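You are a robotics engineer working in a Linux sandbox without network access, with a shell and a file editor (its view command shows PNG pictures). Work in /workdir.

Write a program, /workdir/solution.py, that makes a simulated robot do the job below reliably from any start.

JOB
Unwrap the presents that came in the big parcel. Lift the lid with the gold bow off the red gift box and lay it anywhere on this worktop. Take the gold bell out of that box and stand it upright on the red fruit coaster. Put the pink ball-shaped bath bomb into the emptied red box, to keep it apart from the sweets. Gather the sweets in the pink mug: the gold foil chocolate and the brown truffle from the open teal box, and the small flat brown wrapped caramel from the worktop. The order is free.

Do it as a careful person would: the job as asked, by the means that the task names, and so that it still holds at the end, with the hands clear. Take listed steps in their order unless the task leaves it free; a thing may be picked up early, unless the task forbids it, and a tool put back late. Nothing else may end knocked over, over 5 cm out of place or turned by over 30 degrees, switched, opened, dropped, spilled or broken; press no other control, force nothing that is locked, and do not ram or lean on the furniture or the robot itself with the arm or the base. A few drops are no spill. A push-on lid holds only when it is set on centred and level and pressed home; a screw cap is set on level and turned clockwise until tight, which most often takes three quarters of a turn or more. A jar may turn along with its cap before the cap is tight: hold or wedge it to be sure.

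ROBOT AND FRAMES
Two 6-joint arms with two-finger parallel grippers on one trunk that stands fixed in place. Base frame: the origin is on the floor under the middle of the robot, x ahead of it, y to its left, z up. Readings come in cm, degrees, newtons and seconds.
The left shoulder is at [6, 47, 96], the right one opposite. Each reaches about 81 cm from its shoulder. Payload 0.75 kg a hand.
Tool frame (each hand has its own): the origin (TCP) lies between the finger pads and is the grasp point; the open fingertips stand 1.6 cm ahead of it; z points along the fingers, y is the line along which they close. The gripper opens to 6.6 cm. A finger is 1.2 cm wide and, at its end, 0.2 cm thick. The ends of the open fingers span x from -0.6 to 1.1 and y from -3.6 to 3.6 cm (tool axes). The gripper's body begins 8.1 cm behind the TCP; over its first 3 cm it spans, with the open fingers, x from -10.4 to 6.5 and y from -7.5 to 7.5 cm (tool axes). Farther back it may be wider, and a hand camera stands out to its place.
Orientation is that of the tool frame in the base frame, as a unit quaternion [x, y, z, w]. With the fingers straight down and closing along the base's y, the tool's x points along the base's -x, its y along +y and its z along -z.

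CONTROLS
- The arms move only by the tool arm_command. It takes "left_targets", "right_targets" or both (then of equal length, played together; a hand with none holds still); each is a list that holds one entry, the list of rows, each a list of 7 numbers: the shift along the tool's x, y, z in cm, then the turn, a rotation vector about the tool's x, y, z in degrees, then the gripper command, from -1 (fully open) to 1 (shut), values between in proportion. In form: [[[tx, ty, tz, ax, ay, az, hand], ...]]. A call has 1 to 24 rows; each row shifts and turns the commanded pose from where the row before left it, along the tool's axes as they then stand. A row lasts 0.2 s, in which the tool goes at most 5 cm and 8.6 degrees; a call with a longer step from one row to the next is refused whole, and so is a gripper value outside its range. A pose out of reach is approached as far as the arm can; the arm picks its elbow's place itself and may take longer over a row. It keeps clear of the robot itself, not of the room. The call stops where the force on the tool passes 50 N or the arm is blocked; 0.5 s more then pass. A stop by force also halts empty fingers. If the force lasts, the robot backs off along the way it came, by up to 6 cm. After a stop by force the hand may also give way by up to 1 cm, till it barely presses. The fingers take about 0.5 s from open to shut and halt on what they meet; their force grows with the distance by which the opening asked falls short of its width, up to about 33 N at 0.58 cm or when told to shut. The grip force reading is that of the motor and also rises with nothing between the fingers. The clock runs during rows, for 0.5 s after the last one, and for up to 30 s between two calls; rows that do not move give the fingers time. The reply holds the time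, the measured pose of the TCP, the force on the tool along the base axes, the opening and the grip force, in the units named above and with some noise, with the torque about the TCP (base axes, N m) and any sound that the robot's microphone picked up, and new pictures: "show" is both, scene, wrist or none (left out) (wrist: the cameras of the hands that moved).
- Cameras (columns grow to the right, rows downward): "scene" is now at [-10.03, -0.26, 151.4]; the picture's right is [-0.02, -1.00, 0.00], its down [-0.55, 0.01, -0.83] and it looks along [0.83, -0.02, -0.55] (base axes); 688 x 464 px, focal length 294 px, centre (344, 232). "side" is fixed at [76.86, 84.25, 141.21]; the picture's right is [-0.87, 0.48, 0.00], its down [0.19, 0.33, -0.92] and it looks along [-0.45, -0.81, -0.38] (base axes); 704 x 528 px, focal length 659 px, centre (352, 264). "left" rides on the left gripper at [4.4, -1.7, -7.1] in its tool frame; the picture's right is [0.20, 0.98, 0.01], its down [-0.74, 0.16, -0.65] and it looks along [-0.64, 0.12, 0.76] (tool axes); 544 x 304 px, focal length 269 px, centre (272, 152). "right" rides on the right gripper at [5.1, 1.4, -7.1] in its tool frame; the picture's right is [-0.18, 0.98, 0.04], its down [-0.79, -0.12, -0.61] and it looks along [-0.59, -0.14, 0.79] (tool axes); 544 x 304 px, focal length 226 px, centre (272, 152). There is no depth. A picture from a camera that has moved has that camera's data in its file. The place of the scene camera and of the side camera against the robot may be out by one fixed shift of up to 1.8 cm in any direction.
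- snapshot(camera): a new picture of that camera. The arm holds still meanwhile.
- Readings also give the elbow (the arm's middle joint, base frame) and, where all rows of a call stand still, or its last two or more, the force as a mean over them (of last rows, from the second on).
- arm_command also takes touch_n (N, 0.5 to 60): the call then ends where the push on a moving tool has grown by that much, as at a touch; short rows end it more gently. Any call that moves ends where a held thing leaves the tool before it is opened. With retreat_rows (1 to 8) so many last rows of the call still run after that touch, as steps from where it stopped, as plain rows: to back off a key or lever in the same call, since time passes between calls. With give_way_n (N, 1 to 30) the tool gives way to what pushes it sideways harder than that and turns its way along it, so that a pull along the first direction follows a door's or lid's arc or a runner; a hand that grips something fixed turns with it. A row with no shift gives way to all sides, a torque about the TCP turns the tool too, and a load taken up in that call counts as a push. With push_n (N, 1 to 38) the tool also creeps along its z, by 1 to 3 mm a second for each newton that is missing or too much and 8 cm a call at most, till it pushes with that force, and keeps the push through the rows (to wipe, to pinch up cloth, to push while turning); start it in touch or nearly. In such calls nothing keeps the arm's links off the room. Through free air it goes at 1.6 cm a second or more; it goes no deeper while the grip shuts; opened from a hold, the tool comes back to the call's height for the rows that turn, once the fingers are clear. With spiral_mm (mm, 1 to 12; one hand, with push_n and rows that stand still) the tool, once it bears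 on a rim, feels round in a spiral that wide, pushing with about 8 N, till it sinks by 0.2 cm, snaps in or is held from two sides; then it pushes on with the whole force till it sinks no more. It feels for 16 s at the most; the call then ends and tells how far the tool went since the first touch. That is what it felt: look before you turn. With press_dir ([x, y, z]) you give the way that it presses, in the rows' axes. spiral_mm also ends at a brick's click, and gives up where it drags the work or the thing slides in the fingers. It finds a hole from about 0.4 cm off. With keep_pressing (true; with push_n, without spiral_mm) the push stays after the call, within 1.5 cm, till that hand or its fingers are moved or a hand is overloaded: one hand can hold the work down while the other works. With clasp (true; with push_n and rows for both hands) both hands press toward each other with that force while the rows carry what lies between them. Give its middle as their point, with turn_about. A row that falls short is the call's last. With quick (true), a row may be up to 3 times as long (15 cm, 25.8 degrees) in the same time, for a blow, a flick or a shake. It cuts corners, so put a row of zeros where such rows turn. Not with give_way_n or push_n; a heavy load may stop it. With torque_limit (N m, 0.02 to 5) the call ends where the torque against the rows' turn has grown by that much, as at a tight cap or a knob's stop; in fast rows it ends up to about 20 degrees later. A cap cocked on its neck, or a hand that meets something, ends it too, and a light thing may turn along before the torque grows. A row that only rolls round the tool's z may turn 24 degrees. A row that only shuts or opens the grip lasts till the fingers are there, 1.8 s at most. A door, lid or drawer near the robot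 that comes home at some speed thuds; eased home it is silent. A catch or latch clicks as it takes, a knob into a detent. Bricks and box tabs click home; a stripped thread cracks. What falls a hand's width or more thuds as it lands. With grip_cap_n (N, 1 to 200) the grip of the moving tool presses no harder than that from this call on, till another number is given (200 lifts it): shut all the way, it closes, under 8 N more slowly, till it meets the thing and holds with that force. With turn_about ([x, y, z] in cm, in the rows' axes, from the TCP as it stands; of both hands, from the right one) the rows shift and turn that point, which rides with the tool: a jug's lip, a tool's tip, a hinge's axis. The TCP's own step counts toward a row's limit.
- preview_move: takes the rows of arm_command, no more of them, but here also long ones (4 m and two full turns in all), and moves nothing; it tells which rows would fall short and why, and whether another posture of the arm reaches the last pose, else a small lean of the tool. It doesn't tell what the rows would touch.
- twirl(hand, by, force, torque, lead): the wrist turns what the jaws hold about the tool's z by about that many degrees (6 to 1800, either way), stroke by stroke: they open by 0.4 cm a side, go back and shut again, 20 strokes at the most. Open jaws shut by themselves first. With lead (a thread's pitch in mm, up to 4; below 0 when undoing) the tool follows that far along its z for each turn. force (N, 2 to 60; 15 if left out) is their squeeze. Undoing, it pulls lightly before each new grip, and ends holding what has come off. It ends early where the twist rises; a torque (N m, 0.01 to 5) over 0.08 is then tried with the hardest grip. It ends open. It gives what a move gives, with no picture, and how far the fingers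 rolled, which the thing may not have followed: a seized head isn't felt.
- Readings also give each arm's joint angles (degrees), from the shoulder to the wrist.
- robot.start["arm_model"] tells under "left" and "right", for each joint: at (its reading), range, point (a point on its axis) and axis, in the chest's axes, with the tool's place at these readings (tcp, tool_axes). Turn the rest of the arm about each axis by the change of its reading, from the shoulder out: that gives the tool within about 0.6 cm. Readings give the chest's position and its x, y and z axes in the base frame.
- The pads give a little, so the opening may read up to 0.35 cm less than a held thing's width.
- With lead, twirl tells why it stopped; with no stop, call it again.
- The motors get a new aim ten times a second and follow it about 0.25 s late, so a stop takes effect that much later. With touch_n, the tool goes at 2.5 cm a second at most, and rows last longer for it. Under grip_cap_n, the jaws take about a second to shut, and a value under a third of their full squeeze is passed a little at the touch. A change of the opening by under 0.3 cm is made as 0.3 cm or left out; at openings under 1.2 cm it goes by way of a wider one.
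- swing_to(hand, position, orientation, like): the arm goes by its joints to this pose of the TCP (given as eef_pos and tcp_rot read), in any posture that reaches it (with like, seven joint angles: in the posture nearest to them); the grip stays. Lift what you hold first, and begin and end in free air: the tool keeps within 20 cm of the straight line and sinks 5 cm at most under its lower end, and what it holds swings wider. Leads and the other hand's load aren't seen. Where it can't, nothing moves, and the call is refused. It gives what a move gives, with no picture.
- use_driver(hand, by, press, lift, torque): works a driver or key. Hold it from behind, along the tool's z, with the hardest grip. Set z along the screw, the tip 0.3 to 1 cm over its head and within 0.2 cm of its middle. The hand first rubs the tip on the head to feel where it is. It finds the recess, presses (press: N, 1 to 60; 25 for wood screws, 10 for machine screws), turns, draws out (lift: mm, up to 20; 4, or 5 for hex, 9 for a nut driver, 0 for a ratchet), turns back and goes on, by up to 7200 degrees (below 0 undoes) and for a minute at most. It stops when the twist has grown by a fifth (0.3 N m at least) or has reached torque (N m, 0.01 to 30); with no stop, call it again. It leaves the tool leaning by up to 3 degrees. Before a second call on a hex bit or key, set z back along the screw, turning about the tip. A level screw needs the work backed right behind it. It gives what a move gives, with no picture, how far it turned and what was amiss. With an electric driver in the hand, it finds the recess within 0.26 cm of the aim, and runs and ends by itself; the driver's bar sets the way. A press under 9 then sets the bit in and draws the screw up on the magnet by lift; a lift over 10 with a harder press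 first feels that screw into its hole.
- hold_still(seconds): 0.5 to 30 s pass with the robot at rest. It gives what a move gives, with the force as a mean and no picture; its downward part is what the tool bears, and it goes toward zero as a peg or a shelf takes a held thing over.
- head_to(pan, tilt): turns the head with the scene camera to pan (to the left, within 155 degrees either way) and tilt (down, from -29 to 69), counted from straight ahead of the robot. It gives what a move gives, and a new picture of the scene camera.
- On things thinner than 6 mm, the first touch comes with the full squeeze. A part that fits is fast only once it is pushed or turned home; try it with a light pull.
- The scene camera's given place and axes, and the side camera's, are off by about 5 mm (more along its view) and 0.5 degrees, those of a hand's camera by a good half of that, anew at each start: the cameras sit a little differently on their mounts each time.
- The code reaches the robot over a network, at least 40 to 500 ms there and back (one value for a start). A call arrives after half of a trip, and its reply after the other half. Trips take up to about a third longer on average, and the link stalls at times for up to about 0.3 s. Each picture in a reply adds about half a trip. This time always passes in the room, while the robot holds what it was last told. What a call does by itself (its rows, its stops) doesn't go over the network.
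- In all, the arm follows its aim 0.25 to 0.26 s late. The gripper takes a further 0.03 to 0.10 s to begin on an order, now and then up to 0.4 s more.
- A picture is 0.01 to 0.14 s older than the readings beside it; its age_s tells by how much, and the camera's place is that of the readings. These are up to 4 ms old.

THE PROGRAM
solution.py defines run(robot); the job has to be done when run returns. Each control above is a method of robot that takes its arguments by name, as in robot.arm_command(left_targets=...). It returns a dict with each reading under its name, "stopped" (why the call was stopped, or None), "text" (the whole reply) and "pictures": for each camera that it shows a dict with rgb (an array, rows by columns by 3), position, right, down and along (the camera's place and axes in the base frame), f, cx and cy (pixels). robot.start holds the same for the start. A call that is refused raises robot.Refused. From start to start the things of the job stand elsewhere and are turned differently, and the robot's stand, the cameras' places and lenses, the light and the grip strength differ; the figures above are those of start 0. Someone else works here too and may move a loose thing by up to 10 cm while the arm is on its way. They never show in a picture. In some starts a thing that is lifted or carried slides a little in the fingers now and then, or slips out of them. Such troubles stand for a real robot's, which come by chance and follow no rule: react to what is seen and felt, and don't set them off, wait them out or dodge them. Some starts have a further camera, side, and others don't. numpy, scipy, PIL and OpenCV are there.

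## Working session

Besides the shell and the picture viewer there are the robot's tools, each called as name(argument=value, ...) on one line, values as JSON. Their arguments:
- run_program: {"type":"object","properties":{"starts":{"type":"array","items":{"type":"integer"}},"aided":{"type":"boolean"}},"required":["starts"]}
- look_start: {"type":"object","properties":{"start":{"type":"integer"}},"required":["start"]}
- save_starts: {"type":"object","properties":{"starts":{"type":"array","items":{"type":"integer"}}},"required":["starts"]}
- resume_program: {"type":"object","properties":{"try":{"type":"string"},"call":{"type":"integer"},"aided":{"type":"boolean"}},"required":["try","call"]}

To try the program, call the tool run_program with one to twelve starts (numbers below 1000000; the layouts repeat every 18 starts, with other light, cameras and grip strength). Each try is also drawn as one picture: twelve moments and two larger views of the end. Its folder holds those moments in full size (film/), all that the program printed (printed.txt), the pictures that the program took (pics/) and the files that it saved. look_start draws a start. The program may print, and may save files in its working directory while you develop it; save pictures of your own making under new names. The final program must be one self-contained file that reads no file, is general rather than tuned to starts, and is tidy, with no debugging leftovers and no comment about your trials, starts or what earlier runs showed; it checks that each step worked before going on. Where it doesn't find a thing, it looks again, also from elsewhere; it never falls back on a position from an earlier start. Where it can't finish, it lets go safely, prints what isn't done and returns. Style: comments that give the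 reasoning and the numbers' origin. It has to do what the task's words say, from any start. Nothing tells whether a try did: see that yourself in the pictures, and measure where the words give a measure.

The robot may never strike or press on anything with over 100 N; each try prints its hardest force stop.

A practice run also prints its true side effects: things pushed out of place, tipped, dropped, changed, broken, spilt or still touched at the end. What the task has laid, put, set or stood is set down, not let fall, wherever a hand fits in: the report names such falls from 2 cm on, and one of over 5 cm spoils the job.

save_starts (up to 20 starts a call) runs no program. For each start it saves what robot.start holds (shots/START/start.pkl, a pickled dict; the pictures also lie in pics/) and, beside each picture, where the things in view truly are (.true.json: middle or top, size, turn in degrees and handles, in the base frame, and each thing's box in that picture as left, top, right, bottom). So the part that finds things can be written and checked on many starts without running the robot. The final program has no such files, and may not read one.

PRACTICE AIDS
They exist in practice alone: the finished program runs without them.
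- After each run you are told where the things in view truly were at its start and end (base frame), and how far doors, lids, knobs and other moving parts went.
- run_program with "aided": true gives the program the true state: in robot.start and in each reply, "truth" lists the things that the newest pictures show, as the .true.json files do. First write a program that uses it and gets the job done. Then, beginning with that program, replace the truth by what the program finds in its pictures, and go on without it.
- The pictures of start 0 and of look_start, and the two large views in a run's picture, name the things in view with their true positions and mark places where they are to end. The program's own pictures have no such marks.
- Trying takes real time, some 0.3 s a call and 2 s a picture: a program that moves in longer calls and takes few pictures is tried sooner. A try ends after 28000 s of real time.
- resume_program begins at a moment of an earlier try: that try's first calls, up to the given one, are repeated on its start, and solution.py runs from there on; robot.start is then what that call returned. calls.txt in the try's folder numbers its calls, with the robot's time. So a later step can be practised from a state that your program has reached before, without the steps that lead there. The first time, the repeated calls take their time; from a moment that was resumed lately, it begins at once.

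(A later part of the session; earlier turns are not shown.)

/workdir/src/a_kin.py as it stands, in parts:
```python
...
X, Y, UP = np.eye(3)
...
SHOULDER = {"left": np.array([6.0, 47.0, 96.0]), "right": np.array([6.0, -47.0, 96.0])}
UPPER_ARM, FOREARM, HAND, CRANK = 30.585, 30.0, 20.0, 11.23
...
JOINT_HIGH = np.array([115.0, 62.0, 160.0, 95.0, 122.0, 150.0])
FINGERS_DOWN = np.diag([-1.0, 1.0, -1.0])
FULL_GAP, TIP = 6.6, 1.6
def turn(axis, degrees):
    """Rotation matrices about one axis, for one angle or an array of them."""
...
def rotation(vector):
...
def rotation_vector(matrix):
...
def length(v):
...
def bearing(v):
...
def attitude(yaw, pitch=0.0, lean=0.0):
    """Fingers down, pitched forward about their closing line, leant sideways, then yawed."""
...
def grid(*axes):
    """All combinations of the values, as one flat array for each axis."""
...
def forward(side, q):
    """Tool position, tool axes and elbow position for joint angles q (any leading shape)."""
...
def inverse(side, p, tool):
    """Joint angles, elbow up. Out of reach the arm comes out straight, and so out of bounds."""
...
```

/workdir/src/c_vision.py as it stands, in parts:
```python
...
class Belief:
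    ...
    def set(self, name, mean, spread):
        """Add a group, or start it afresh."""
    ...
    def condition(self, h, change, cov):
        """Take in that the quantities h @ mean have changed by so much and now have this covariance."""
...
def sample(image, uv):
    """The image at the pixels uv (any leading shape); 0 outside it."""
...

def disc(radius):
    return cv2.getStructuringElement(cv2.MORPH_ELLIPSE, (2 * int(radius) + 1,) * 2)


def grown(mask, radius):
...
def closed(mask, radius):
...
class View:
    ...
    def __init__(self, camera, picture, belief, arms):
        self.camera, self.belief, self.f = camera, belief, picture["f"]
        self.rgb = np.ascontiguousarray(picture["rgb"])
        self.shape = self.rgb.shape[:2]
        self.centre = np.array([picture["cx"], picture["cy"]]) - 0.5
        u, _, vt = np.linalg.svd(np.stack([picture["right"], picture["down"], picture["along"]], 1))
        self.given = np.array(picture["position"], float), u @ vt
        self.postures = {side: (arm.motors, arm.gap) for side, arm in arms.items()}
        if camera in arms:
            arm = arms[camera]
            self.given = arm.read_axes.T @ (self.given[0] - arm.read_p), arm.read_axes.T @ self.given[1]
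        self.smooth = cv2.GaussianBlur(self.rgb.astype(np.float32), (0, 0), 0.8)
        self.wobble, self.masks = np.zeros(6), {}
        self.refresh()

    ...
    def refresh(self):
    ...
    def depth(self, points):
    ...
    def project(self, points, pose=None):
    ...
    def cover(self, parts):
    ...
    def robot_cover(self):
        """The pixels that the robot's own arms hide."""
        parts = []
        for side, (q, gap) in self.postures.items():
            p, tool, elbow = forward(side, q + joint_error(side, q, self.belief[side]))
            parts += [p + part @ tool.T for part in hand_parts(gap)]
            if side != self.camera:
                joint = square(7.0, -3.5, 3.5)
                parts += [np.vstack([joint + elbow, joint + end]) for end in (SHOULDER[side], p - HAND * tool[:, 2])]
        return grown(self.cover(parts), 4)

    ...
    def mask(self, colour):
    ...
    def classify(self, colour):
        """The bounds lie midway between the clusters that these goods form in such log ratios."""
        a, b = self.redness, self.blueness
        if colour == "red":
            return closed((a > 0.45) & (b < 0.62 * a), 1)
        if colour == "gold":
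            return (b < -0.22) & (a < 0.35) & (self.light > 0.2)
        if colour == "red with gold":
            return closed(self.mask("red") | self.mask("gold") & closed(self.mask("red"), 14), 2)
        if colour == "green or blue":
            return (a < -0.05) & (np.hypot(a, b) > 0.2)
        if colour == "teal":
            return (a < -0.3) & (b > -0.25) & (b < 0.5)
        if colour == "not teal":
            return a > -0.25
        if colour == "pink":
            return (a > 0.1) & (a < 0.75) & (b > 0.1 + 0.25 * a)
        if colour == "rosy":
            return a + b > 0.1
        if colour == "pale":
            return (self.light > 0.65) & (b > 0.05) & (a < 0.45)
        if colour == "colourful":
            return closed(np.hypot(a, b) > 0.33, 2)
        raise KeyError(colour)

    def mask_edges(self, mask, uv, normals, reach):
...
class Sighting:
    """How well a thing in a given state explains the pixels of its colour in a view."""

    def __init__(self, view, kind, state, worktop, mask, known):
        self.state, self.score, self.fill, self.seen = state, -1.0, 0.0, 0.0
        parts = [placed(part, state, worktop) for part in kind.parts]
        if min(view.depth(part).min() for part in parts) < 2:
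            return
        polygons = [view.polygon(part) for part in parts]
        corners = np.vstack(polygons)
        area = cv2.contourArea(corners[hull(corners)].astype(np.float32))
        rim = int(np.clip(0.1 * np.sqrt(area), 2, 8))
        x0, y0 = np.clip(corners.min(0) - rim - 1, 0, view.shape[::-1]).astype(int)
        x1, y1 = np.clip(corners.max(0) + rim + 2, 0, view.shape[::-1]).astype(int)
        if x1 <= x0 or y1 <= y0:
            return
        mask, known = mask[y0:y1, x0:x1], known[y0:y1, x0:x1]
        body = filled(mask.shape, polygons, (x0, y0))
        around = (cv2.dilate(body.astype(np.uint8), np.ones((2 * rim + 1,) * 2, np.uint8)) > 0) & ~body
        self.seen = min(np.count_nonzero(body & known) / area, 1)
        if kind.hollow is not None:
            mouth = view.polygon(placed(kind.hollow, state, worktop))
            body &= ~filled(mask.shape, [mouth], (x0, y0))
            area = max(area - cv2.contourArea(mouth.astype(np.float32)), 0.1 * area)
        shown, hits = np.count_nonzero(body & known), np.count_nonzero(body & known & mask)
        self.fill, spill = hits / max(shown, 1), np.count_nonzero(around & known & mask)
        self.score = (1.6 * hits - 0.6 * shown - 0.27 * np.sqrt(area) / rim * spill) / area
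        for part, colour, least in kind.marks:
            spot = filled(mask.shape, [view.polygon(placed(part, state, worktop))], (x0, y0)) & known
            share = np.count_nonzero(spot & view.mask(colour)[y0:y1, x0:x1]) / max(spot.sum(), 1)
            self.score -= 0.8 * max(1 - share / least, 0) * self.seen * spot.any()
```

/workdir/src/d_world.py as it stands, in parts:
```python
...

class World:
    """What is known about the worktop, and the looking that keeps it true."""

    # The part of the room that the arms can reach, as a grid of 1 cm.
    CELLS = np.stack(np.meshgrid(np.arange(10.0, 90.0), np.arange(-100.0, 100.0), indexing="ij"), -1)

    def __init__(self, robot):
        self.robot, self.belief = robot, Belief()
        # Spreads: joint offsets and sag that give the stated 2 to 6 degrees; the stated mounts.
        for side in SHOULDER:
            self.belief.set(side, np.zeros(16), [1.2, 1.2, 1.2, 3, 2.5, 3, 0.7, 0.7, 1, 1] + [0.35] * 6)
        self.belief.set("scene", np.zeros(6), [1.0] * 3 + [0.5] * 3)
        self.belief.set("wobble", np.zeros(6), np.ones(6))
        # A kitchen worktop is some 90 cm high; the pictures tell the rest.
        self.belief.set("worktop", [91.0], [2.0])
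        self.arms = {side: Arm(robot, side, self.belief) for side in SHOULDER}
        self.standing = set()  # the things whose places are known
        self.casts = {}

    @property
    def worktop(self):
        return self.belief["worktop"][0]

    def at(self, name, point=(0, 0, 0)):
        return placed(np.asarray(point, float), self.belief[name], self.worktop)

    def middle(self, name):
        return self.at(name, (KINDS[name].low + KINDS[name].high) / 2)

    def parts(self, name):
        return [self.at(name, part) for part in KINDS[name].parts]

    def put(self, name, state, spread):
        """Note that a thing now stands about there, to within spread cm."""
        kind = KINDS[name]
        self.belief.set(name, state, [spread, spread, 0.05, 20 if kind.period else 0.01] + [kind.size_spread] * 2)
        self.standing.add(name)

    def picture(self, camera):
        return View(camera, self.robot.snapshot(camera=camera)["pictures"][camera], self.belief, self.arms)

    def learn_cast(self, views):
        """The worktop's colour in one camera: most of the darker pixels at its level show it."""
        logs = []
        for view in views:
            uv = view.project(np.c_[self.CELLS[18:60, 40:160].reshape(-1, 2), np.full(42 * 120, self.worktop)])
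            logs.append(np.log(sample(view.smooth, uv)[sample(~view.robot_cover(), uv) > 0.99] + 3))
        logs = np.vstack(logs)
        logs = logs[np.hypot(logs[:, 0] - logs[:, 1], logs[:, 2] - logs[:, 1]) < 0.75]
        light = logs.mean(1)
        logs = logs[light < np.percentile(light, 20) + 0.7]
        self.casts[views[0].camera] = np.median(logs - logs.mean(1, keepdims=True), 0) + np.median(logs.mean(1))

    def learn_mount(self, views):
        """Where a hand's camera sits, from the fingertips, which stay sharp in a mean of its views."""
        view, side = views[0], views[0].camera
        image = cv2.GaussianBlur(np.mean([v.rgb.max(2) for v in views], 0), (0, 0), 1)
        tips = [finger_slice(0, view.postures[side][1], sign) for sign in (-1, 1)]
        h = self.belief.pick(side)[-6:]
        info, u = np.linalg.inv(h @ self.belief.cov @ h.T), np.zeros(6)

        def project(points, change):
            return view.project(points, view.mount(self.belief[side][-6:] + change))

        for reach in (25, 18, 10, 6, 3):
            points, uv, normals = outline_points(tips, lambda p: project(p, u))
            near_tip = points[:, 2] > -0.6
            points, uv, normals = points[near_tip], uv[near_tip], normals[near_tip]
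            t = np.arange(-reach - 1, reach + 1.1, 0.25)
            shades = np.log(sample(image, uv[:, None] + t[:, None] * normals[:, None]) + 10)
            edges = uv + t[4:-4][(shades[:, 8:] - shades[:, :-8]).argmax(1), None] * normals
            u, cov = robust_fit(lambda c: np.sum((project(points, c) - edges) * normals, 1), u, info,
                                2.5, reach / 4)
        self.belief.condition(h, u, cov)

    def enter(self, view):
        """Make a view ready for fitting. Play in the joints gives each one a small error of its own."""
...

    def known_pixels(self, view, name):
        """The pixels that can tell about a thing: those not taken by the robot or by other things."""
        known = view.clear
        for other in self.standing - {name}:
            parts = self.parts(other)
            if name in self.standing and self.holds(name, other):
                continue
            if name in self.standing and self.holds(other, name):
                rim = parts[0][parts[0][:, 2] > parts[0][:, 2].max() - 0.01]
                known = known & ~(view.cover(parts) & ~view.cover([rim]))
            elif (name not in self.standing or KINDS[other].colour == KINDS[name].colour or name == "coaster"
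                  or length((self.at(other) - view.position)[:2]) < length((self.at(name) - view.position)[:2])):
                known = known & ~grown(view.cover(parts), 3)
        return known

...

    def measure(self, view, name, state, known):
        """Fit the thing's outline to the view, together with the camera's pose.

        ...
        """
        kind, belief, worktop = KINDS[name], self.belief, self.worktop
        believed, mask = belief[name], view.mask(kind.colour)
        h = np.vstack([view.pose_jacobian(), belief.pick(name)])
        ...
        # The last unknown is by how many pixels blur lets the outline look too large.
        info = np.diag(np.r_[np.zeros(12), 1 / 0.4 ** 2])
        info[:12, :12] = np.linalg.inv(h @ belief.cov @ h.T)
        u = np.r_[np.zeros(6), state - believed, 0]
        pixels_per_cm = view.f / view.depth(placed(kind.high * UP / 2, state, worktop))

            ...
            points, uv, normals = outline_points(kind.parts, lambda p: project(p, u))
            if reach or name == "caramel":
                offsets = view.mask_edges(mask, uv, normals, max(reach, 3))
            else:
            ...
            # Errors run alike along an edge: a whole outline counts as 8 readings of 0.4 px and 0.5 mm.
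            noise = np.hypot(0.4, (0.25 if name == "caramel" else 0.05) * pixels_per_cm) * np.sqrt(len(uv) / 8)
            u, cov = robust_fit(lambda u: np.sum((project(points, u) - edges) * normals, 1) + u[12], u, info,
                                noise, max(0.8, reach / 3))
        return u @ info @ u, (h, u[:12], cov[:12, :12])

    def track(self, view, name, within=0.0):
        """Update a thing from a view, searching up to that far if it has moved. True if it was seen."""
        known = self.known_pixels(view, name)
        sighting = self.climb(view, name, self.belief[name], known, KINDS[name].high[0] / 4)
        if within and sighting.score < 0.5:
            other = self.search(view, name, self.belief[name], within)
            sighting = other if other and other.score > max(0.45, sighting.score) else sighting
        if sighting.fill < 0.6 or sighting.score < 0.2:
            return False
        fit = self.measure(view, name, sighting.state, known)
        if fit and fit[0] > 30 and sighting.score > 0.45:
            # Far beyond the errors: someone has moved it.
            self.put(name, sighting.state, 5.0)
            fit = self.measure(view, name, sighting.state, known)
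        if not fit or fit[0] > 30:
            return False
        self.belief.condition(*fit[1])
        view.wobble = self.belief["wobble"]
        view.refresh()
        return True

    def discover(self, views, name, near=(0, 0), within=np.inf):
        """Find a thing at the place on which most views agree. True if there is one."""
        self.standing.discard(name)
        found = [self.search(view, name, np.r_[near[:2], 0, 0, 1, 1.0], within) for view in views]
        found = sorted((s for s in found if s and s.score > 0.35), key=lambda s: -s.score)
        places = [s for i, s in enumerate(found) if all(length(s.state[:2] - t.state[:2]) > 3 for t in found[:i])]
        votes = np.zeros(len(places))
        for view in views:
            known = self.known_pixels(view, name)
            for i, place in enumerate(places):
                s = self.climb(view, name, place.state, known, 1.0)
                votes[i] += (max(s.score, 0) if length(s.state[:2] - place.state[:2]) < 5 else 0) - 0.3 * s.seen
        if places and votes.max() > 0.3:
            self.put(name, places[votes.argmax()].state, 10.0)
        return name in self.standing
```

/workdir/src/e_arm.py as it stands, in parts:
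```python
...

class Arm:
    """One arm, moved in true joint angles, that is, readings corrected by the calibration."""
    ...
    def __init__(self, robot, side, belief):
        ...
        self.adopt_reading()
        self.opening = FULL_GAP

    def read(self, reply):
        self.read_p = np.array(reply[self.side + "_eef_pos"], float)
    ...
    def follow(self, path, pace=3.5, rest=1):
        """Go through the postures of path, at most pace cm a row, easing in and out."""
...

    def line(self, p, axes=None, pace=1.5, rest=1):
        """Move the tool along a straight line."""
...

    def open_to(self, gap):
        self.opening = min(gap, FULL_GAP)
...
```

View /workdir/tmp/m.png

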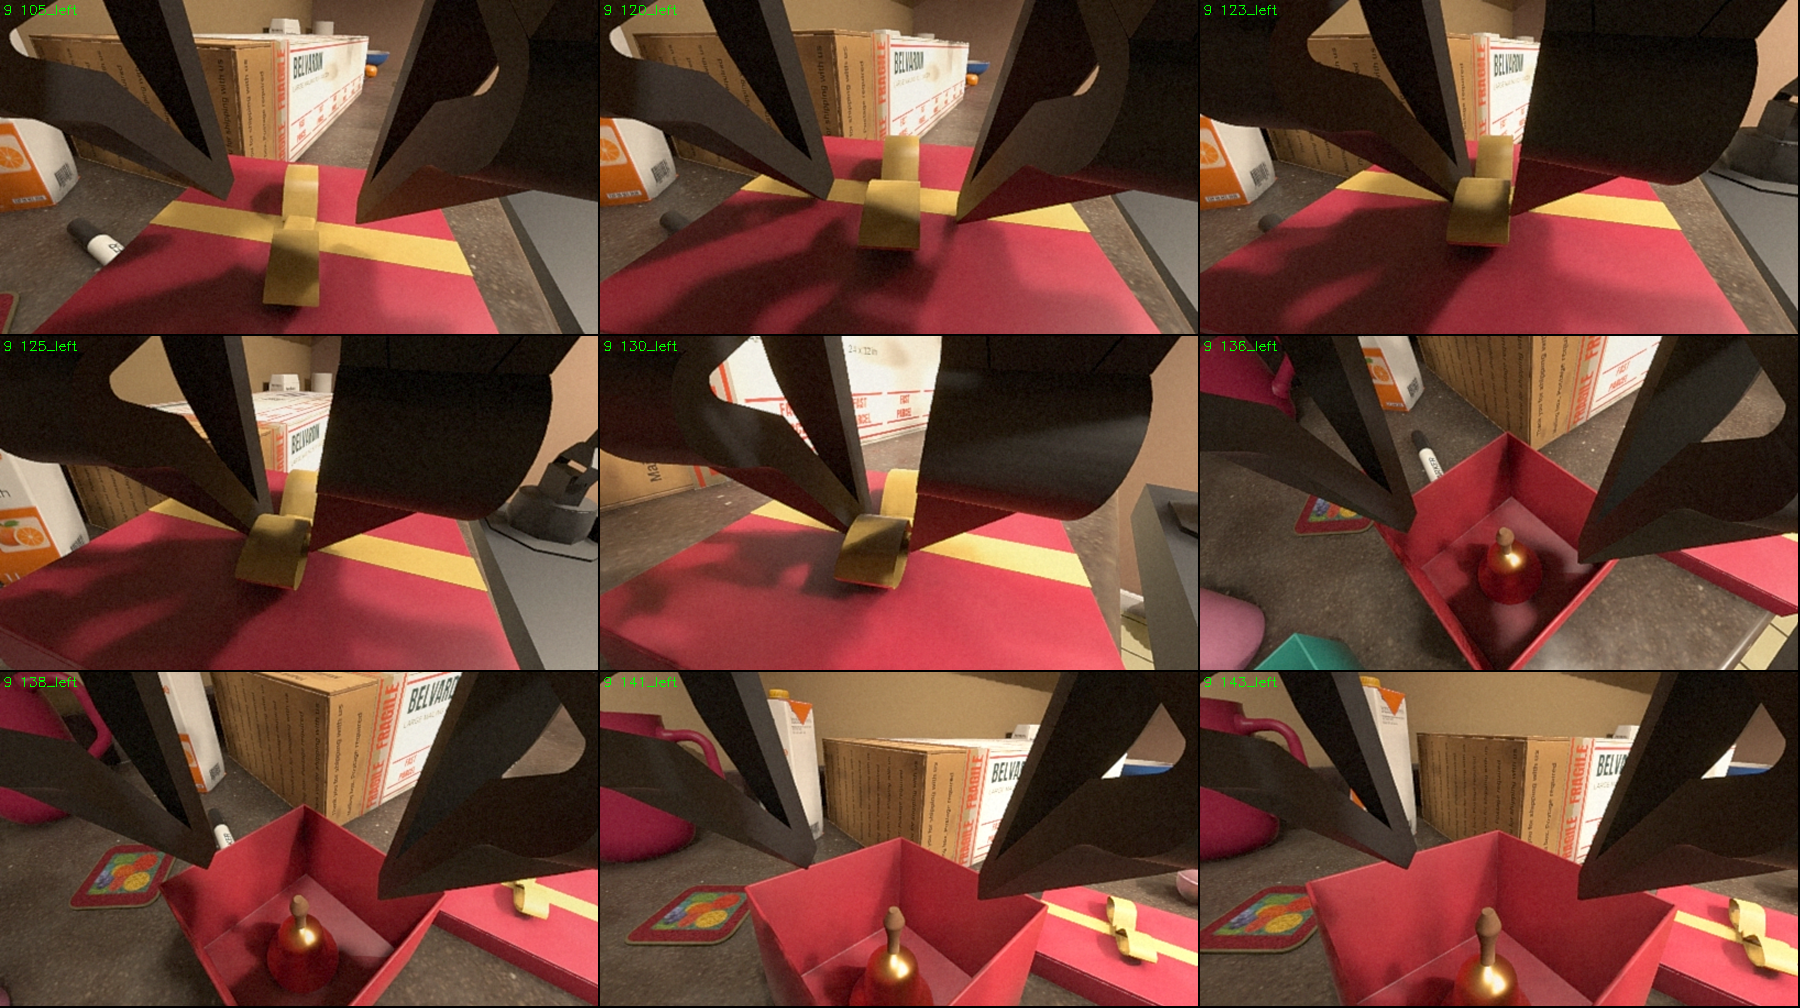

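```bash
cd /workdir && cat > src/b_shapes.py <<'E'


# ---------------------------------------------------------------------------------------- shapes

def block(xs, ys, zs):
    return np.array(list(itertools.product(xs, ys, zs)), float)


def square(side, low, high):
    return block((-side / 2, side / 2), (-side / 2, side / 2), (low, high))


def lathe(profile, count=28):
    """Corner points of a round body, from (radius, height) pairs."""
    a = np.linspace(0, 2 * np.pi, count, endpoint=False)
    return np.vstack([np.c_[r * np.cos(a), r * np.sin(a), np.full(count, z)] for r, z in profile])


def ball(width, height):
    a = np.linspace(0.1, np.pi - 0.1, 13)
    return lathe(zip(width / 2 * np.sin(a), height / 2 * (1 - np.cos(a))))


class Kind:
    """How a thing looks: convex parts about its foot, and the colour class that fills them."""

    def __init__(self, parts, colour, period=0, size_spread=0.005, hollow=None, marks=(), extras=(), wall=0.0):
        self.parts, self.colour, self.size_spread = parts, colour, size_spread
        self.period = period  # the turn after which it looks the same; 0 for a round thing
        self.hollow = hollow  # an opening that shows another colour
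        self.marks = marks  # (part, colour, least share): what tells it from things of like colour
        self.extras = list(extras)  # parts to keep clear of that are left out of the outline
        self.wall = wall  # a vessel's wall thickness
        points = np.vstack(parts)
        self.low, self.high = points.min(0), points.max(0)
        self.middle = (self.low + self.high) / 2


# The goods' sizes, as measured. Each thing's own scale is estimated as well, within size_spread.
BOX_SIDE, BOX_HEIGHT, TEAL_SIDE, TEAL_HEIGHT, BOX_FLOOR = 13.05, 9.75, 10.0, 6.25, 0.4
LID_SIDE, LID_HEIGHT, LID_SEAT = 13.8, 2.4, 7.6
MUG_RADIUS, MUG_HEIGHT, MUG_FLOOR = 3.92, 9.6, 1.0
COASTER_HEIGHT = 0.4
LID = square(LID_SIDE, 0, LID_HEIGHT)
BOW = block((-4.2, 4.2), (-0.9, 0.9), (LID_HEIGHT, LID_HEIGHT + 1.8))
KNOT = square(5, LID_HEIGHT, LID_HEIGHT + 0.6)
MUG_HANDLE = block((MUG_RADIUS, 7.7), (-0.7, 0.7), (2.0, 8.5))
BELL_BODY = lathe([(3.1, 0), (3.1, 0.2), (1.6, 4.0), (0.8, 5.0)])
KINDS = {
    "gift": Kind([square(BOX_SIDE, 0, BOX_HEIGHT), LID + LID_SEAT * UP], "red with gold", 90,
                 marks=[(KNOT + LID_SEAT * UP, "gold", 0.25)], extras=[BOW + LID_SEAT * UP]),
    "red box": Kind([square(BOX_SIDE, 0, BOX_HEIGHT)], "red", 90, wall=0.3),
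    "lid": Kind([LID], "red with gold", 90, marks=[(KNOT, "gold", 0.25)], extras=[BOW]),
    "teal box": Kind([square(TEAL_SIDE, 0, TEAL_HEIGHT)], "teal", 90, wall=0.3),
    "mug": Kind([lathe([(3.1, 0), (3.6, 0.35), (3.85, 1.2), (MUG_RADIUS, MUG_HEIGHT)])], "pink",
                hollow=lathe([(MUG_RADIUS - 0.3, MUG_HEIGHT)]), extras=[MUG_HANDLE], wall=0.45),
    "coaster": Kind([np.vstack([lathe([(1.3, 0), (1.3, COASTER_HEIGHT)], 12) + corner
                                for corner in square(6.7, 0, 0)[::2]])], "colourful", 90,
                    marks=[(square(8.8, 0, 0.4), "red", 0.3), (square(5.8, 0, 0.4), "green or blue", 0.08)]),
    "bath bomb": Kind([ball(6.1, 5.8)], "pale", size_spread=0.05, marks=[(ball(5, 5.5), "rosy", 0.3)]),
    "bell": Kind([lathe([(0.45, 5.2), (0.6, 7.4), (0.3, 8.25)], 12)], "wood", extras=[BELL_BODY]),
    "truffle": Kind([ball(3.1, 2.2)], "mottled", size_spread=0.02, marks=[(ball(2.5, 2.2), "dull", 0.6)]),
    "foil chocolate": Kind([ball(2.35, 1.8)], "mottled", size_spread=0.02, marks=[(ball(2, 1.8), "gold", 0.15)]),
    "caramel": Kind([np.vstack([block((-4.7, 4.7), (-0.7, 0.7), (0.7,)),
                                block((-2.0, 2.0), (-1.35, 1.35), (0.3, 1.1)),
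                                block((-1.7, 1.7), (-0.6, 0.6), (0, 1.8))])], "mottled", 180,
                    marks=[(block((-4, 4), (-1, 1), (0.9,)), "dull", 0.6)]),
}


def placed(points, state, worktop):
    """A thing's points in the base frame; state: x, y, foot over worktop, yaw, width and height scale."""
    a = np.radians(state[3])
    c, s = np.cos(a) * state[4], np.sin(a) * state[4]
    return points @ np.array([[c, s, 0], [-s, c, 0], [0, 0, state[5]]]) + [state[0], state[1], state[2] + worktop]


# Sections of a finger in the tool frame, measured in pictures: z, x from and to, and how far its
# inner and outer faces lie outside half the gap.
FINGER = np.array([[1.45, -0.04, 0.97, 0.0, 0.1], [-2.0, -1.18, 1.6, 0.28, 1.67], [-3.4, -1.9, 1.85, 0.45, 2.4],
                   [-5.3, -2.7, 2.9, 0.7, 2.8], [-6.4, -2.0, 2.2, 0.85, 2.85], [-8.1, -2.0, 2.0, 0.9, 2.85]])
# The rest of the hand: the fingers' rail, the motor, and the large bracket on the side of -x.
HAND_BLOCKS = [block((-2.1, 2.1), (-7.6, 7.6), (-10.6, -8.1)), block((-3.8, 3.0), (-3.0, 3.0), (-22.0, -10.6)),
               block((-12.0, -3.8), (-2.4, 2.4), (-15.5, -9.8))]


def finger_slice(i, gap, sign):
    return np.vstack([block((x0, x1), sign * (gap / 2 + np.array([y0, y1])), (z,))
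                      for z, x0, x1, y0, y1 in FINGER[i:i + 2]])


def hand_parts(gap):
    return [finger_slice(i, gap, sign) for sign in (-1, 1) for i in range(len(FINGER) - 1)] + HAND_BLOCKS


def hand_spheres(gap, lens):
    """Points along the hand's edges, each with the radius that has to stay free around it."""
    spheres = [[*(lens + [0.3, 0, -0.5]), 1.9]]
    for z in np.linspace(FINGER[0, 0], -7.5, 12):
        x0, x1, _, y = (np.interp(z, FINGER[::-1, 0], column[::-1]) for column in FINGER.T[1:])
        spheres += [[x, sign * (gap / 2 + y), z, 0] for x in (x0, x1) for sign in (-1, 1)]
    for part in HAND_BLOCKS:
        xs, ys, zs = (np.linspace(a, b, int((b - a) / step) + 2)
                      for a, b, step in zip(part.min(0), part.max(0), (3, 2.5, 7)))
        spheres += [[*point, 0.3] for point in block(xs, ys, zs) if point[2] == zs[-1] or abs(point[1]) == ys[-1]]
    return np.array(spheres)
E
python - <<'E'
p='src/c_vision.py'; s=open(p).read()
s=s.replace('''self.postures = {side: (arm.motors, arm.gap) for side, arm in arms.items()}''','''self.postures = {side: (arm.motors, arm.gap, arm.load) for side, arm in arms.items()}''')
s=s.replace('''for side, (q, gap) in self.postures.items():''','''for side, (q, gap, load) in self.postures.items():''')
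s=s.replace('''for part in hand_parts(gap)]''','''for part in hand_parts(gap) + (load.parts if load else [])]''')
s=s.replace("""robot's own arms hide.""","""robot's own arms and their loads hide.""")
s=s.replace('''            return a > -0.25
''','''            return ~self.mask("teal")
''')
s=s.replace('''        raise KeyError(colour)
''','''        if colour == "wood":
            return (a > 0.05) & (a < 0.65) & (b < -0.12)
        if colour == "dull":
            return (np.hypot(a, b) < 0.45) & (self.light < 0.7)
        if colour == "bare":
            return self.mask("dull") & ~self.mask("mottled")
        return self.mottled()

    def mottled(self):
        """Where light and tint vary within 3 cm far more than on the worktop, as on crumpled foil."""
        scale = np.clip(self.f / (self.position[2] - self.belief["worktop"][0]), 4, 22)
        values = np.dstack([60 * self.light, 150 * self.redness, 150 * self.blueness])
        values = np.clip(128 + values, 0, 255).astype(np.uint8)
        grain = cv2.absdiff(values, cv2.medianBlur(values, 2 * int(1.3 * scale) + 1)).astype(np.float32)
        plain = self.clear & (np.hypot(self.redness, self.blueness) < 0.2) & (np.abs(self.light) < 0.7)
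        grain /= 0.5 + (np.median(blurred(grain, 0.2 * scale)[plain], 0) if plain.sum() > 500 else 2.5)
        busy = np.minimum(grain[..., 0], 3) + np.minimum(length(grain[..., 1:]) / 1.5, 3)
        busy = closed(blurred(busy, 0.2 * scale) > 3.5, 0.3 * scale)
        return ~grown(~busy, 0.2 * scale + 0.5) | (np.hypot(self.redness, self.blueness) > 0.5)
''')
s=s.replace('''def disc(radius):''','''def blurred(image, sigma):
    return cv2.GaussianBlur(image.astype(np.float32), (0, 0), sigma)


def disc(radius):''')
s=s.replace("cv2.GaussianBlur(self.rgb.astype(np.float32), (0, 0), 0.8)","blurred(self.rgb, 0.8)")
s=s.replace('''worktop, mask, known):
''','''worktop, evidence):
''').replace("mask, known = mask[y0:y1, x0:x1], known[y0:y1, x0:x1]","mask, known = (pixels[y0:y1, x0:x1] for pixels in evidence)")
open(p,'w').write(s)

p='src/d_world.py'; s=open(p).read()
s=s.replace('''    # The part of the room that the arms can reach, as a grid of 1 cm.
    CELLS = np.stack(np.meshgrid(np.arange(10.0, 90.0), np.arange(-100.0, 100.0), indexing="ij"), -1)

''','').replace("self.CELLS","CELLS")
s=s.replace('''class World:''','''# The part of the room that the arms can reach, as a grid of 1 cm.
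CELLS = np.stack(np.meshgrid(np.arange(10.0, 90.0), np.arange(-100.0, 100.0), indexing="ij"), -1)
TALLEST = 25  # kitchen clutter is no taller than a litre carton


def cell_values(table, places):
    """A table over CELLS, read at these places."""
    return sample(table, (places[..., :2] - CELLS[0, 0])[..., ::-1])


class Clutter:
    """All that is not part of the job: space is taken unless views see bare worktop through it."""

    def __init__(self):
        self.voxels = block(CELLS[:, 0, 0], CELLS[0, :, 1], np.arange(TALLEST)).reshape(*CELLS.shape[:2], -1, 3)
        self.votes = np.zeros(self.voxels.shape[:3] + (2,), np.float32)
        self.free = np.zeros(CELLS.shape[:2], bool)
        self.set_heights(np.full(CELLS.shape[:2], TALLEST) * (CELLS[..., 0] > 25))

    def vote(self, view, known, worktop):
        bare = view.mask("bare")
        self.votes += sample(np.dstack([known & bare, known & ~bare]), view.project(self.voxels + worktop * UP))

    def rebuild(self, explained):
        """Turn the votes into heights, leaving out the cells that the job's own things explain."""
        bare, taken = np.moveaxis(self.votes, 3, 0)
        ground = ndimage.median_filter(bare[..., 0] > 0.4 * taken[..., 0], 3)
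        on_worktop = CELLS[..., 0] > self.front_edge(ground)
        self.free = ground & on_worktop
        heights = np.cumprod(bare <= 0.4 * taken, 2).sum(2) * (taken[..., 0] > 0.5) * on_worktop * ~explained
        self.set_heights(ndimage.grey_opening(heights, 3))

    @staticmethod
    def front_edge(ground):
        """For each y, the x of the line with most bare cells behind it and fewest before it."""
        xs, slopes = grid(np.arange(15, 36, 0.5), np.linspace(-0.2, 0.2, 41))
        ys = CELLS[0, :, 1]
        lines = np.stack(np.broadcast_arrays(xs[:, None] + slopes[:, None] * ys, ys), -1)
        step = sum(np.sign(d) * cell_values(ground, lines + [d, 0]).sum(1) for d in (-2, -1, 1, 2))
        return lines[step.argmax(), :, 0]

    def set_heights(self, heights):
        self.heights = heights
        solid = np.arange(TALLEST + 8) < heights[..., None]
        self.field = ndimage.distance_transform_edt(~solid) - ndimage.distance_transform_edt(solid) - 0.5

    def distance(self, points, worktop):
        index = np.rint(points - [*CELLS[0, 0], worktop]).astype(int)
        return self.field[tuple(np.moveaxis(np.clip(index, 0, np.array(self.field.shape) - 1), -1, 0))]


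class World:''')
s=s.replace('''        self.casts = {}
''','''        self.casts, self.clutter = {}, Clutter()
''')
s=s.replace("(KINDS[name].low + KINDS[name].high) / 2","KINDS[name].middle")
s=s.replace("for part in KINDS[name].parts]\n\n    def put","for part in KINDS[name].parts + KINDS[name].extras]\n\n    def put")
s=s.replace("cv2.GaussianBlur(np.mean([v.rgb.max(2) for v in views], 0), (0, 0), 1)","blurred(np.mean([v.rgb.max(2) for v in views], 0), 1)")
a=s.index("    def known_pixels"); b=s.index("    def measure")
s=s[:a]+'''    def vessel_of(self, name):
        """The vessel within whose walls the thing lies, or None."""
        for vessel in self.standing if name in self.standing else ():
            kind = KINDS[vessel]
            offset = (self.at(name) - self.at(vessel)) @ turn(UP, self.belief[vessel][3])
            if kind.wall and KINDS[name].high[1] < 3.5 and np.abs(offset[:2]).max() < kind.high[0]:
                return vessel
        return None

    def evidence(self, view, name):
        """The pixels of a thing's colour, and those that can tell at all: not taken by something else."""
        known, vessel = view.clear, self.vessel_of(name)
        for other in self.standing - {name}:
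            parts = self.parts(other)
            if other == vessel:
                rim = parts[0][parts[0][:, 2] > parts[0][:, 2].max() - 0.01]
                known = known & view.cover([rim + 0.08 * (rim.mean(0) - rim)])
            elif self.vessel_of(other) == name or (name, other) == ("bell", "coaster"):
                continue
            elif (name not in self.standing or KINDS[name].colour not in ("teal", "pink", "pale")
                  or length((self.at(other) - view.position)[:2]) < length((self.at(name) - view.position)[:2])):
                known = known & ~grown(view.cover(parts), 3)
        return view.mask("not teal" if vessel == "teal box" else KINDS[name].colour), known

    def climb(self, view, name, state, evidence, step):
        """Shift and turn the thing, in ever smaller steps, to where it best covers its colour."""
        kind = KINDS[name]
        best = Sighting(view, kind, state, self.worktop, evidence)
        moves = np.eye(6)[[0, 1, 3] if kind.period else [0, 1]] * [1, 1, 1, 9, 1, 1]
        while step > 0.1 and best.seen > 0.1:
            tries = [Sighting(view, kind, best.state + sign * step * move, self.worktop, evidence)
                     for move in moves for sign in (-1, 1)]
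            better = max(tries, key=lambda s: s.score)
            if better.score > best.score + 1e-3:
                best = better
            else:
                step /= 2
        return best

    def search(self, view, name, state, within):
        """Sightings within that distance of the state's place, the best first."""
        kind, evidence = KINDS[name], self.evidence(view, name)
        corners = square(2 * np.sqrt(kind.high[0] * kind.high[1]), kind.low[2], kind.high[2])
        places = np.dstack([CELLS, np.full(CELLS.shape[:2], self.worktop + state[2])])[:, :, None] + corners
        uv = view.project(places)
        centre, half = (uv.max(2) + uv.min(2)) / 2, (uv.max(2) - uv.min(2)) / 2 + 1
        sums = cv2.integral((evidence[0] & evidence[1]).astype(np.uint8))

        def count(scale):
            (x0, y0), (x1, y1) = (np.moveaxis(np.clip(centre + s * half, 0, view.shape[::-1]).astype(int), 2, 0)
                                  for s in (-scale, scale))
            return (sums[y1, x1] - sums[y0, x1] - sums[y1, x0] + sums[y0, x0]) / (4 * half.prod(2))

        # A first guess from boxes: full of the colour inside, free of it around.
        guess = count(0.6) / 0.36 - (count(1.3) - count(0.95))
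        guess[(view.depth(places).min(2) < 3) | (length(CELLS - state[:2]) > within)] = 0
        peaks = np.argwhere((guess == ndimage.maximum_filter(guess, 3 if kind.high[0] < 2 else 5)) & (guess > 0.2))
        found = []
        for ij in sorted(map(tuple, peaks), key=lambda ij: -guess[ij])[:6]:
            turned = [Sighting(view, kind, np.r_[CELLS[ij], state[2], state[3] + yaw, state[4:]], self.worktop,
                               evidence) for yaw in np.arange(-kind.period / 2, kind.period / 2 + 1, 22.5)]
            found.append(self.climb(view, name, max(turned, key=lambda s: s.score).state, evidence,
                                    max(kind.high[0] / 3, 0.5)))
        return sorted(found, key=lambda s: -s.score)

'''+s[b:]
s=s.replace("def measure(self, view, name, state, known):","def measure(self, view, name, state, evidence):").replace("believed, mask = belief[name], view.mask(kind.colour)","believed, (mask, known) = belief[name], evidence").replace("placed(kind.high * UP / 2,","placed(kind.middle,")
s=s.replace("""        info = np.diag(np.r_[np.zeros(12), 1 / 0.4 ** 2])""","""        ragged = name == "caramel"
        info = np.diag(np.r_[np.zeros(12), 1 / (3.0 if ragged else 0.4) ** 2])""").replace('if reach or name == "caramel":','if reach or ragged:').replace('0.25 if name == "caramel" else','0.25 if ragged else').replace("max(reach, 3))","reach or 2 + 0.4 * pixels_per_cm)").replace("max(0.8, reach / 3))","max(3 if ragged else 0.8, reach / 3))")
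s=s[:s.index("    def track")]+'''    def track(self, view, name, within=0.0):
        """Update a thing from a view, searching up to that far if it has moved. True if it was seen."""
        evidence = self.evidence(view, name)
        sighting = self.climb(view, name, self.belief[name], evidence, max(KINDS[name].high[0] / 4, 0.4))
        if within and sighting.score < 0.5:
            others = [s for s in self.search(view, name, self.belief[name], within) if s.score > 0.45]
            sighting = max([sighting] + others, key=lambda s: s.score)
        if sighting.fill < 0.6 or sighting.score < 0.2:
            return False
        fit = self.measure(view, name, sighting.state, evidence)
        if fit and fit[0] > 30 and sighting.score > 0.45:
            # Far beyond the errors: it has been moved.
            self.put(name, sighting.state, 5.0)
            fit = self.measure(view, name, sighting.state, evidence)
        if not fit or fit[0] > 30:
            return False
        self.belief.condition(*fit[1])
        view.wobble = self.belief["wobble"]
        view.refresh()
        return True

    def update(self, view, sought=(), within=14.0):
        """Track all things in a view, vessels before their contents. Gives the names of those seen."""
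        self.enter(view)
        seen = set()
        for name in [name for name in KINDS if name in self.standing]:
            contents, before = [n for n in self.standing if self.vessel_of(n) == name], self.belief[name]
            if self.track(view, name, within * (name in sought)):
                seen.add(name)
            moved = self.belief[name] - before
            for inside in contents if length(moved[:2]) > 1.5 else ():
                self.put(inside, self.belief[inside] + moved * [1, 1, 0, 0, 0, 0], 2.0)
        things = view.cover([part for name in self.standing for part in self.parts(name)])
        self.clutter.vote(view, view.clear & ~grown(things, 4), self.worktop)
        return seen

    def discover(self, views, name, near=(0, 0), within=np.inf):
        """Find a thing on the worktop, at the place on which most views agree. True if there is one."""
        self.standing.discard(name)
        found = [s for view in views for s in self.search(view, name, np.r_[near[:2], 0, 0, 1, 1.0], within)[:2]]
        found = sorted((s for s in found if s.score > 0.35), key=lambda s: -s.score)
        places = [s for i, s in enumerate(found) if all(length(s.state[:2] - t.state[:2]) > 3 for t in found[:i])]
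        votes = np.zeros(len(places))
        for view in views:
            evidence = self.evidence(view, name)
            for i, place in enumerate(places):
                s = self.climb(view, name, place.state, evidence, 1.0)
                votes[i] += (max(s.score, 0) if length(s.state[:2] - place.state[:2]) < 5 else 0) - 0.3 * s.seen
        if places and votes.max() > 0.25:
            self.put(name, places[votes.argmax()].state, 10.0)
        return name in self.standing

    def orient(self, views, name, points, colour, turns):
        """Turn a thing of symmetric outline so that these points of it fall on that colour."""
        votes = np.zeros(len(turns))
        for view in views:
            known = view.clear & ~(view.cover(self.parts(name)[:1]) & (colour == KINDS[name].colour))
            uv = view.project(self.at(name, points @ turn(UP, -np.asarray(turns))))
            votes += sample(known * (view.mask(colour) - 0.4), uv).sum(1)
        self.belief.mean[self.belief.slots[name][3]] += turns[votes.argmax()]

    def distance(self, name, points, hollow=False):
        """From the points to a thing, taken as solid down to the worktop, or to its walls alone."""
        kind, state = KINDS[name], self.belief[name]
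        local, distances = (points - self.at(name)) @ turn(UP, state[3]), []
        for part in kind.parts + kind.extras:
            low, high = part.min(0) * state[[4, 4, 5]], part.max(0) * state[[4, 4, 5]]
            if kind.period or part is MUG_HANDLE:
                beside = np.maximum(*(np.maximum(low[i] - local[..., i], local[..., i] - high[i]) for i in (0, 1)))
            else:
                beside = np.hypot(local[..., 0], local[..., 1]) - high[0]
            if hollow and part is kind.parts[0]:
                # Thickened outward, so that an edge cannot cross the wall between two of its points.
                beside = np.maximum(-beside - kind.wall, beside - 0.7)
            above = local[..., 2] - high[2]
            distances.append(np.where((beside > 0) & (above > 0), np.hypot(beside, above), np.maximum(beside, above)))
        return np.min(distances, 0)

    def footprints(self, margin, ignore=None):
        cells = np.dstack([CELLS, np.full(CELLS.shape[:2], self.worktop)])
        return np.any([self.distance(name, cells) < margin for name in self.standing - {ignore}], 0)

    def remap(self):
        self.clutter.rebuild(self.footprints(1.5))

    def free_radius(self, ignore=None):
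        """For each cell, how far around it the worktop is known to be bare."""
        return ndimage.distance_transform_edt(self.clutter.free & ~self.footprints(1.0, ignore)) - 0.5

    def clearances(self, arm, q, gap, load=None, ignore=None, vessel=None):
        """For each posture, the room between the arm and each obstacle: clutter, worktop, things."""
        p, tool, elbow = forward(arm.side, q)
        spheres = hand_spheres(gap, arm.lens)
        if load:
            spheres = np.vstack([spheres, np.pad(load.points, ((0, 0), (0, 1)))])
        wrist = p - HAND * tool[..., 2]
        links = np.stack([wrist + t * (elbow - wrist) for t in np.linspace(0, 1, 6)], 1)
        points = np.concatenate([p[:, None] + spheres[:, :3] @ np.swapaxes(tool, 1, 2), links], 1)
        radii = np.r_[spheres[:, 3], np.full(6, 4.0)]
        rooms = [(self.clutter.distance(points, self.worktop) - radii).min(1),
                 (points[..., 2] - radii)[:, radii > 0].min(1) - self.worktop]
        for name in self.standing - {ignore}:
            near = length(points - self.middle(name)) < length(KINDS[name].high) + 5 + radii
            distances = np.full(near.shape, 9.0)
            distances[near] = self.distance(name, points[near], name == vessel)
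            rooms.append((distances - radii).min(1))
        return np.array(rooms)
'''
open(p,'w').write(s)

p='src/e_arm.py'; s=open(p).read()
s=s.replace('''        self.opening = FULL_GAP

''','''        self.opening, self.load = FULL_GAP, None
        self.lens = (np.array(robot.start["pictures"][side]["position"]) - self.read_p) @ self.read_axes

''',1)
s=s.replace('''class Arm:''','''class Load:
    """A thing in the fingers: its foot, axes and shape in the tool frame."""

    def __init__(self, name, state, worktop, p, tool):
        kind = KINDS[name]
        self.name, self.state = name, state
        self.foot = (placed(np.zeros(3), state, worktop) - p) @ tool
        self.middle = (placed(kind.middle, state, worktop) - p) @ tool
        self.axes = tool.T @ turn(UP, state[3])
        self.parts = [(placed(part, state, worktop) - p) @ tool for part in kind.parts + kind.extras]
        points = np.vstack(self.parts)
        if len(points) < 30:
            points = np.unique(((points[:, None] + points) / 2).reshape(-1, 3).round(2), axis=0)
        # Farthest-point sampling keeps the extremes, which are what can collide.
        chosen = [length(points - self.middle).argmax()]
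        for _ in range(39):
            chosen.append(length(points[:, None] - points[chosen]).min(1).argmax())
        self.points = points[chosen]


class Arm:''')
a=s.index("    def line("); b=s.index("    def open_to")
s=s[:a]+'''    def posture(self, p, axes):
        """Joint angles for a pose; beyond reach the fingers tilt away from the shoulder as far as needed."""
        out = p - SHOULDER[self.side]
        cosine = (out @ out + HAND ** 2 - WRIST_REACH ** 2) / (2 * HAND * length(out))
        excess = np.degrees(np.arccos(axes[:, 2] @ out / length(out)) - np.arccos(np.clip(cosine, -1, 1)))
        hinge = np.cross(axes[:, 2], out)
        return inverse(self.side, p, turn(hinge / length(hinge), max(excess, 0)) @ axes)

    def line(self, p, axes=None, pace=1.5):
        """Move the tool along a straight line."""
        start, frame = self.pose
        spin = np.zeros(3) if axes is None else rotation_vector(frame.T @ axes)
        shares = np.linspace(0, 1, int(length(p - start)) + 2)[1:]
        self.follow([self.posture(start + t * (p - start), frame @ rotation(t * spin)) for t in shares], pace)

'''+s[b:]
open(p,'w').write(s)
p='src/a_kin.py'; s=open(p).read()
s=s.replace("FINGERS_DOWN =","WRIST_REACH = 58.4  # from the shoulder, with the elbow at its bound\nFINGERS_DOWN =")
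open(p,'w').write(s)
E
cat > src/f_plan.py <<'E'


# -------------------------------------------------------------------------------------- planning

class Plan:
    """The best tool pose of a family, found by a random search that narrows down on its best finds.

    family(*parameters) gives positions, axes and a cost; nearness to joint bounds and obstacles is added.
    """

    WORST = 30.0  # the cost of fingers 3 mm inside a wall, which a light box still gives way to

    def __init__(self, world, arm, family, bounds, gap, load=None, ignore=None, vessel=None, margin=0.0):
        self.world, self.arm, self.family, self.gap = world, arm, family, gap
        self.load, self.ignore, self.vessel, self.margin = load, ignore, vessel, margin
        low, high = np.array(bounds, float).T
        random = np.random.default_rng(0)
        tries = random.uniform(low, high, (400 * len(low), len(low)))
        for spread in (0.08, 0.04, 0.02, 0.01, 0.0):
            costs = self.rate(tries)
            best = tries[np.argsort(costs)[:12]]
            self.choice, self.cost = best[0], costs.min()
            nearby = np.repeat(best, 15, 0) + random.normal(0, spread, (180, len(low))) * (high - low)
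            tries = np.vstack([best, np.clip(nearby, low, high)])

    def rate(self, tries):
        p, axes, cost = self.family(*tries.T)
        q = inverse(self.arm.side, p, axes)
        slack = self.arm.slack(q)
        cost = cost + np.where(slack > 0, 2 * np.exp(-np.abs(slack) / 4), 1000 - slack)
        hopeful = cost < self.WORST
        if hopeful.any():
            rooms = self.world.clearances(self.arm, q[hopeful], self.gap, self.load, self.ignore, self.vessel)
            rooms -= self.margin
            # The clutter map errs on the large side, so it weighs in but forbids nothing.
            cost[hopeful] += 14 / (1 + np.exp(np.minimum(rooms[0], 9) / np.where(rooms[0] > 0, 0.7, 2.5)))
            tight = 12 * np.exp(-np.maximum(rooms[1:], -1) / 0.33) + np.exp(-np.maximum(rooms[1:], 0) / 1.2)
            cost[hopeful] += tight.sum(0)
        return np.where(hopeful, cost, cost + 500)

    @property
    def pose(self):
        """The chosen pose, for the things' places as they are now believed."""
        p, axes, _ = self.family(*self.choice[:, None])
        return p[0], axes[0]


def tilted(heading, tilt):
    """Turns that swing what points down toward this heading."""
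    return turn(UP, heading) @ turn(Y, -tilt) @ turn(UP, -heading)


def plan_look(world, arm, point, distance, away_from=()):
    """A pose that shows the point between the fingers, from above, past all that could hide it."""
    gaze = np.array([-0.42, 0, 0.91])  # from the lens, just past the fingertips
    out = bearing(point - SHOULDER[arm.side])
    inside = [name for name in world.standing if world.distance(name, point) < 0]

    def family(yaw, heading, tilt, far):
        axes = tilted(out + heading, tilt) @ attitude(out + yaw)
        sight = axes @ gaze
        cost = 0.2 * (far - distance) + 8 * (1 + sight[:, 2]) + (yaw / 50) ** 2 + (tilt * heading / 2000) ** 2
        ray = point - np.arange(2, 20, 1.5)[:, None, None] * sight
        for name in world.standing.difference(inside):
            cost += 1.5 * np.clip(3 - world.distance(name, ray).min(0), 0, 5)
        for earlier in away_from:
            cost += 4 * np.exp(-(length(sight - earlier) / 0.3) ** 2)
        return point - axes @ arm.lens - far[:, None] * sight, axes, cost

    return Plan(world, arm, family, [(-60, 60), (-60, 60), (-25, 60), (distance, 70)], FULL_GAP, margin=2.5)


def lid_grips(world, arm, name):
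    """Across the bow, which is rigid, with the fingertips just above the lid."""
    def family(pitch, along, flip):
        axes = attitude(world.belief[name][3] + 180 * np.round(flip), pitch)
        knot = world.at(name, along[:, None] * X + (KINDS[name].high[2] + 1.0) * UP)
        return knot - axes @ [0.45, 0, 0.9], axes, (pitch / 35) ** 2 + 3 * along ** 2

    return [Plan(world, arm, family, [band, (-1, 1), (0, 1)], 4.6, vessel=None, ignore=name)
            for band in ((-25, 20), (20, 38), (38, 56))]


def bell_grips(world, arm, name):
    """Across the bulge of the wooden handle, 7.3 cm above the bell's lip."""
    def family(yaw, pitch, depth):
        axes = attitude(yaw, pitch)
        pinch = 0.4 * X + depth[:, None] * UP
        cost = (pitch / 40) ** 2 + 2 * (depth - 0.2) ** 2
        return world.at(name, (0, 0, 7.3)) - np.einsum("nij,nj->ni", axes, pinch), axes, cost

    return [Plan(world, arm, family, [(-180, 180), band, (0.2, 0.9)], 3.8, ignore=name, vessel=world.vessel_of(name))
            for band in ((-15, 20), (20, 32), (32, 42), (42, 56))]


def bomb_grips(world, arm, name):
    """About its middle. It is nearly as wide as the open fingers, and a little less so on a slant."""
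    width = 2 * KINDS[name].high[0] * world.belief[name][4]
    slant = np.interp(width, (6.1, 6.5), (0, 22))

    def family(yaw, pitch, lean):
        axes = attitude(yaw, pitch, lean)
        cost = (pitch / 35) ** 2 + ((np.abs(lean) - slant) / 8) ** 2
        return world.middle(name) - axes @ [0.4, 0, 0.5], axes, cost

    return [Plan(world, arm, family, [(-180, 180), (-30, 50), (-25, 25)], FULL_GAP, ignore=name)]


def sweet_grips(world, arm, name):
    """About its middle, by the very fingertips, since the fingers hardly fit into the box or the mug."""
    vessel = world.vessel_of(name)

    def family(yaw, pitch, lean):
        axes = attitude(yaw, pitch, lean)
        return world.middle(name) - axes @ [0.45, 0, 1.0], axes, (pitch / 25) ** 2 + (lean / 12) ** 2

    gap = 2 * KINDS[name].high[0] + (0.65 if vessel else 2.0)
    return [Plan(world, arm, family, [(-180, 180), (-35, 45), (-25, 25)], gap, ignore=name, vessel=vessel)]


def caramel_grips(world, arm, name):
    """Across it, behind its middle and on a slant, so that it can be fed into the mug end first."""
    def family(pitch, along, flip):
        axes = attitude(world.belief[name][3] + flip, pitch)
        spot = world.middle(name) - (np.sign(pitch) * along)[:, None] * turn(UP, world.belief[name][3] + flip)[..., 0]
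        return spot + 0.1 * UP - axes @ [0.45, 0, 0.9], axes, (pitch / 45) ** 2 + 2 * (along - 1.3) ** 2

    return [Plan(world, arm, family, [band, (0, 1.3), (flip, flip)], 4.6, ignore=name)
            for band in ((-42, -25), (-25, -5), (5, 32), (32, 50)) for flip in (0, 180)]


def upright_over(load, spot, yaw, tip=0.0):
    """The tool poses that stand the load there, turned to yaw and tipped a little about the closing line."""
    axes = turn(UP, yaw) @ load.axes.T @ turn(Y, -np.asarray(tip, float))
    return spot - axes @ load.foot, axes


def onto_coaster(world, arm, load, gap):
    """Tipped by a few degrees, which gains reach, the broad bell still rocks upright by itself."""
    def family(yaw, tip, dx, dy):
        spot = world.at("coaster") + np.c_[dx, dy, COASTER_HEIGHT + 3.1 * np.abs(np.radians(tip))]
        return *upright_over(load, spot, yaw, tip), (tip / 4) ** 2 + 3 * (dx ** 2 + dy ** 2)

    return Plan(world, arm, family, [(-180, 180), (-9, 9), (-0.7, 0.7), (-0.7, 0.7)], gap + 2, load, "coaster")


def into_red_box(world, arm, load, gap):
    def family(yaw, pitch, lean, dx, dy, above):
        axes = attitude(yaw, pitch, lean)
        spot = world.at("red box") + np.c_[dx, dy, BOX_FLOOR + length(load.middle - load.foot) + above]
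        return spot - axes @ load.middle, axes, (pitch / 25) ** 2 + (lean / 12) ** 2 + 4 * above

    bounds = [(-180, 180), (-30, 35), (-10, 10), (-2, 2), (-2, 2), (0, 1.2)]
    return Plan(world, arm, family, bounds, FULL_GAP, load, vessel="red box")


def into_mug(world, arm, load, gap):
    """As deep as the fingers fit. The caramel is longer than the mug is wide, so it has to go in steeply."""
    long = load.name == "caramel"

    def family(yaw, pitch, lean, dx, dy, height):
        axes = attitude(yaw, pitch, lean)
        cost = 2.5 * (height - MUG_HEIGHT + 3.5) + 0.5 * (dx ** 2 + dy ** 2)
        if long:
            cost += 60 * np.maximum(0.8 - np.abs(axes[:, 2] @ load.axes[:, 0]), 0)
        return world.at("mug") + np.c_[dx, dy, height] - axes @ load.middle, axes, cost

    bounds = [(-180, 180), (-45, 50), (-45, 45), (-1.5, 1.5), (-1.5, 1.5), (MUG_HEIGHT - 3.5, MUG_HEIGHT + 1)]
    return Plan(world, arm, family, bounds, gap + 0.4, load, vessel="mug")


def onto_worktop(world, arm, load, gap, liking):
    """On a bare spot; liking(spots) is the cost of each."""
    free = world.free_radius(load.name)
    outline = (load.points - load.foot) @ load.axes * [1, 1, 0]

    def family(x, y, yaw):
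        spot = np.c_[x, y, np.full(len(x), world.worktop)]
        room = cell_values(free, spot[:, None] + outline @ turn(UP, -yaw)).min(1)
        room = np.minimum(room, cell_values(free, spot) - KINDS[load.name].high[1])
        return *upright_over(load, spot, yaw), liking(spot) + 5 * np.exp(-room / 1.5) + 100 * (room <= 0)

    return Plan(world, arm, family, [(20, 65), (-60, 60), (-180, 180)], min(gap + 2, FULL_GAP), load, load.name)
E
```

```text
(no output)
```

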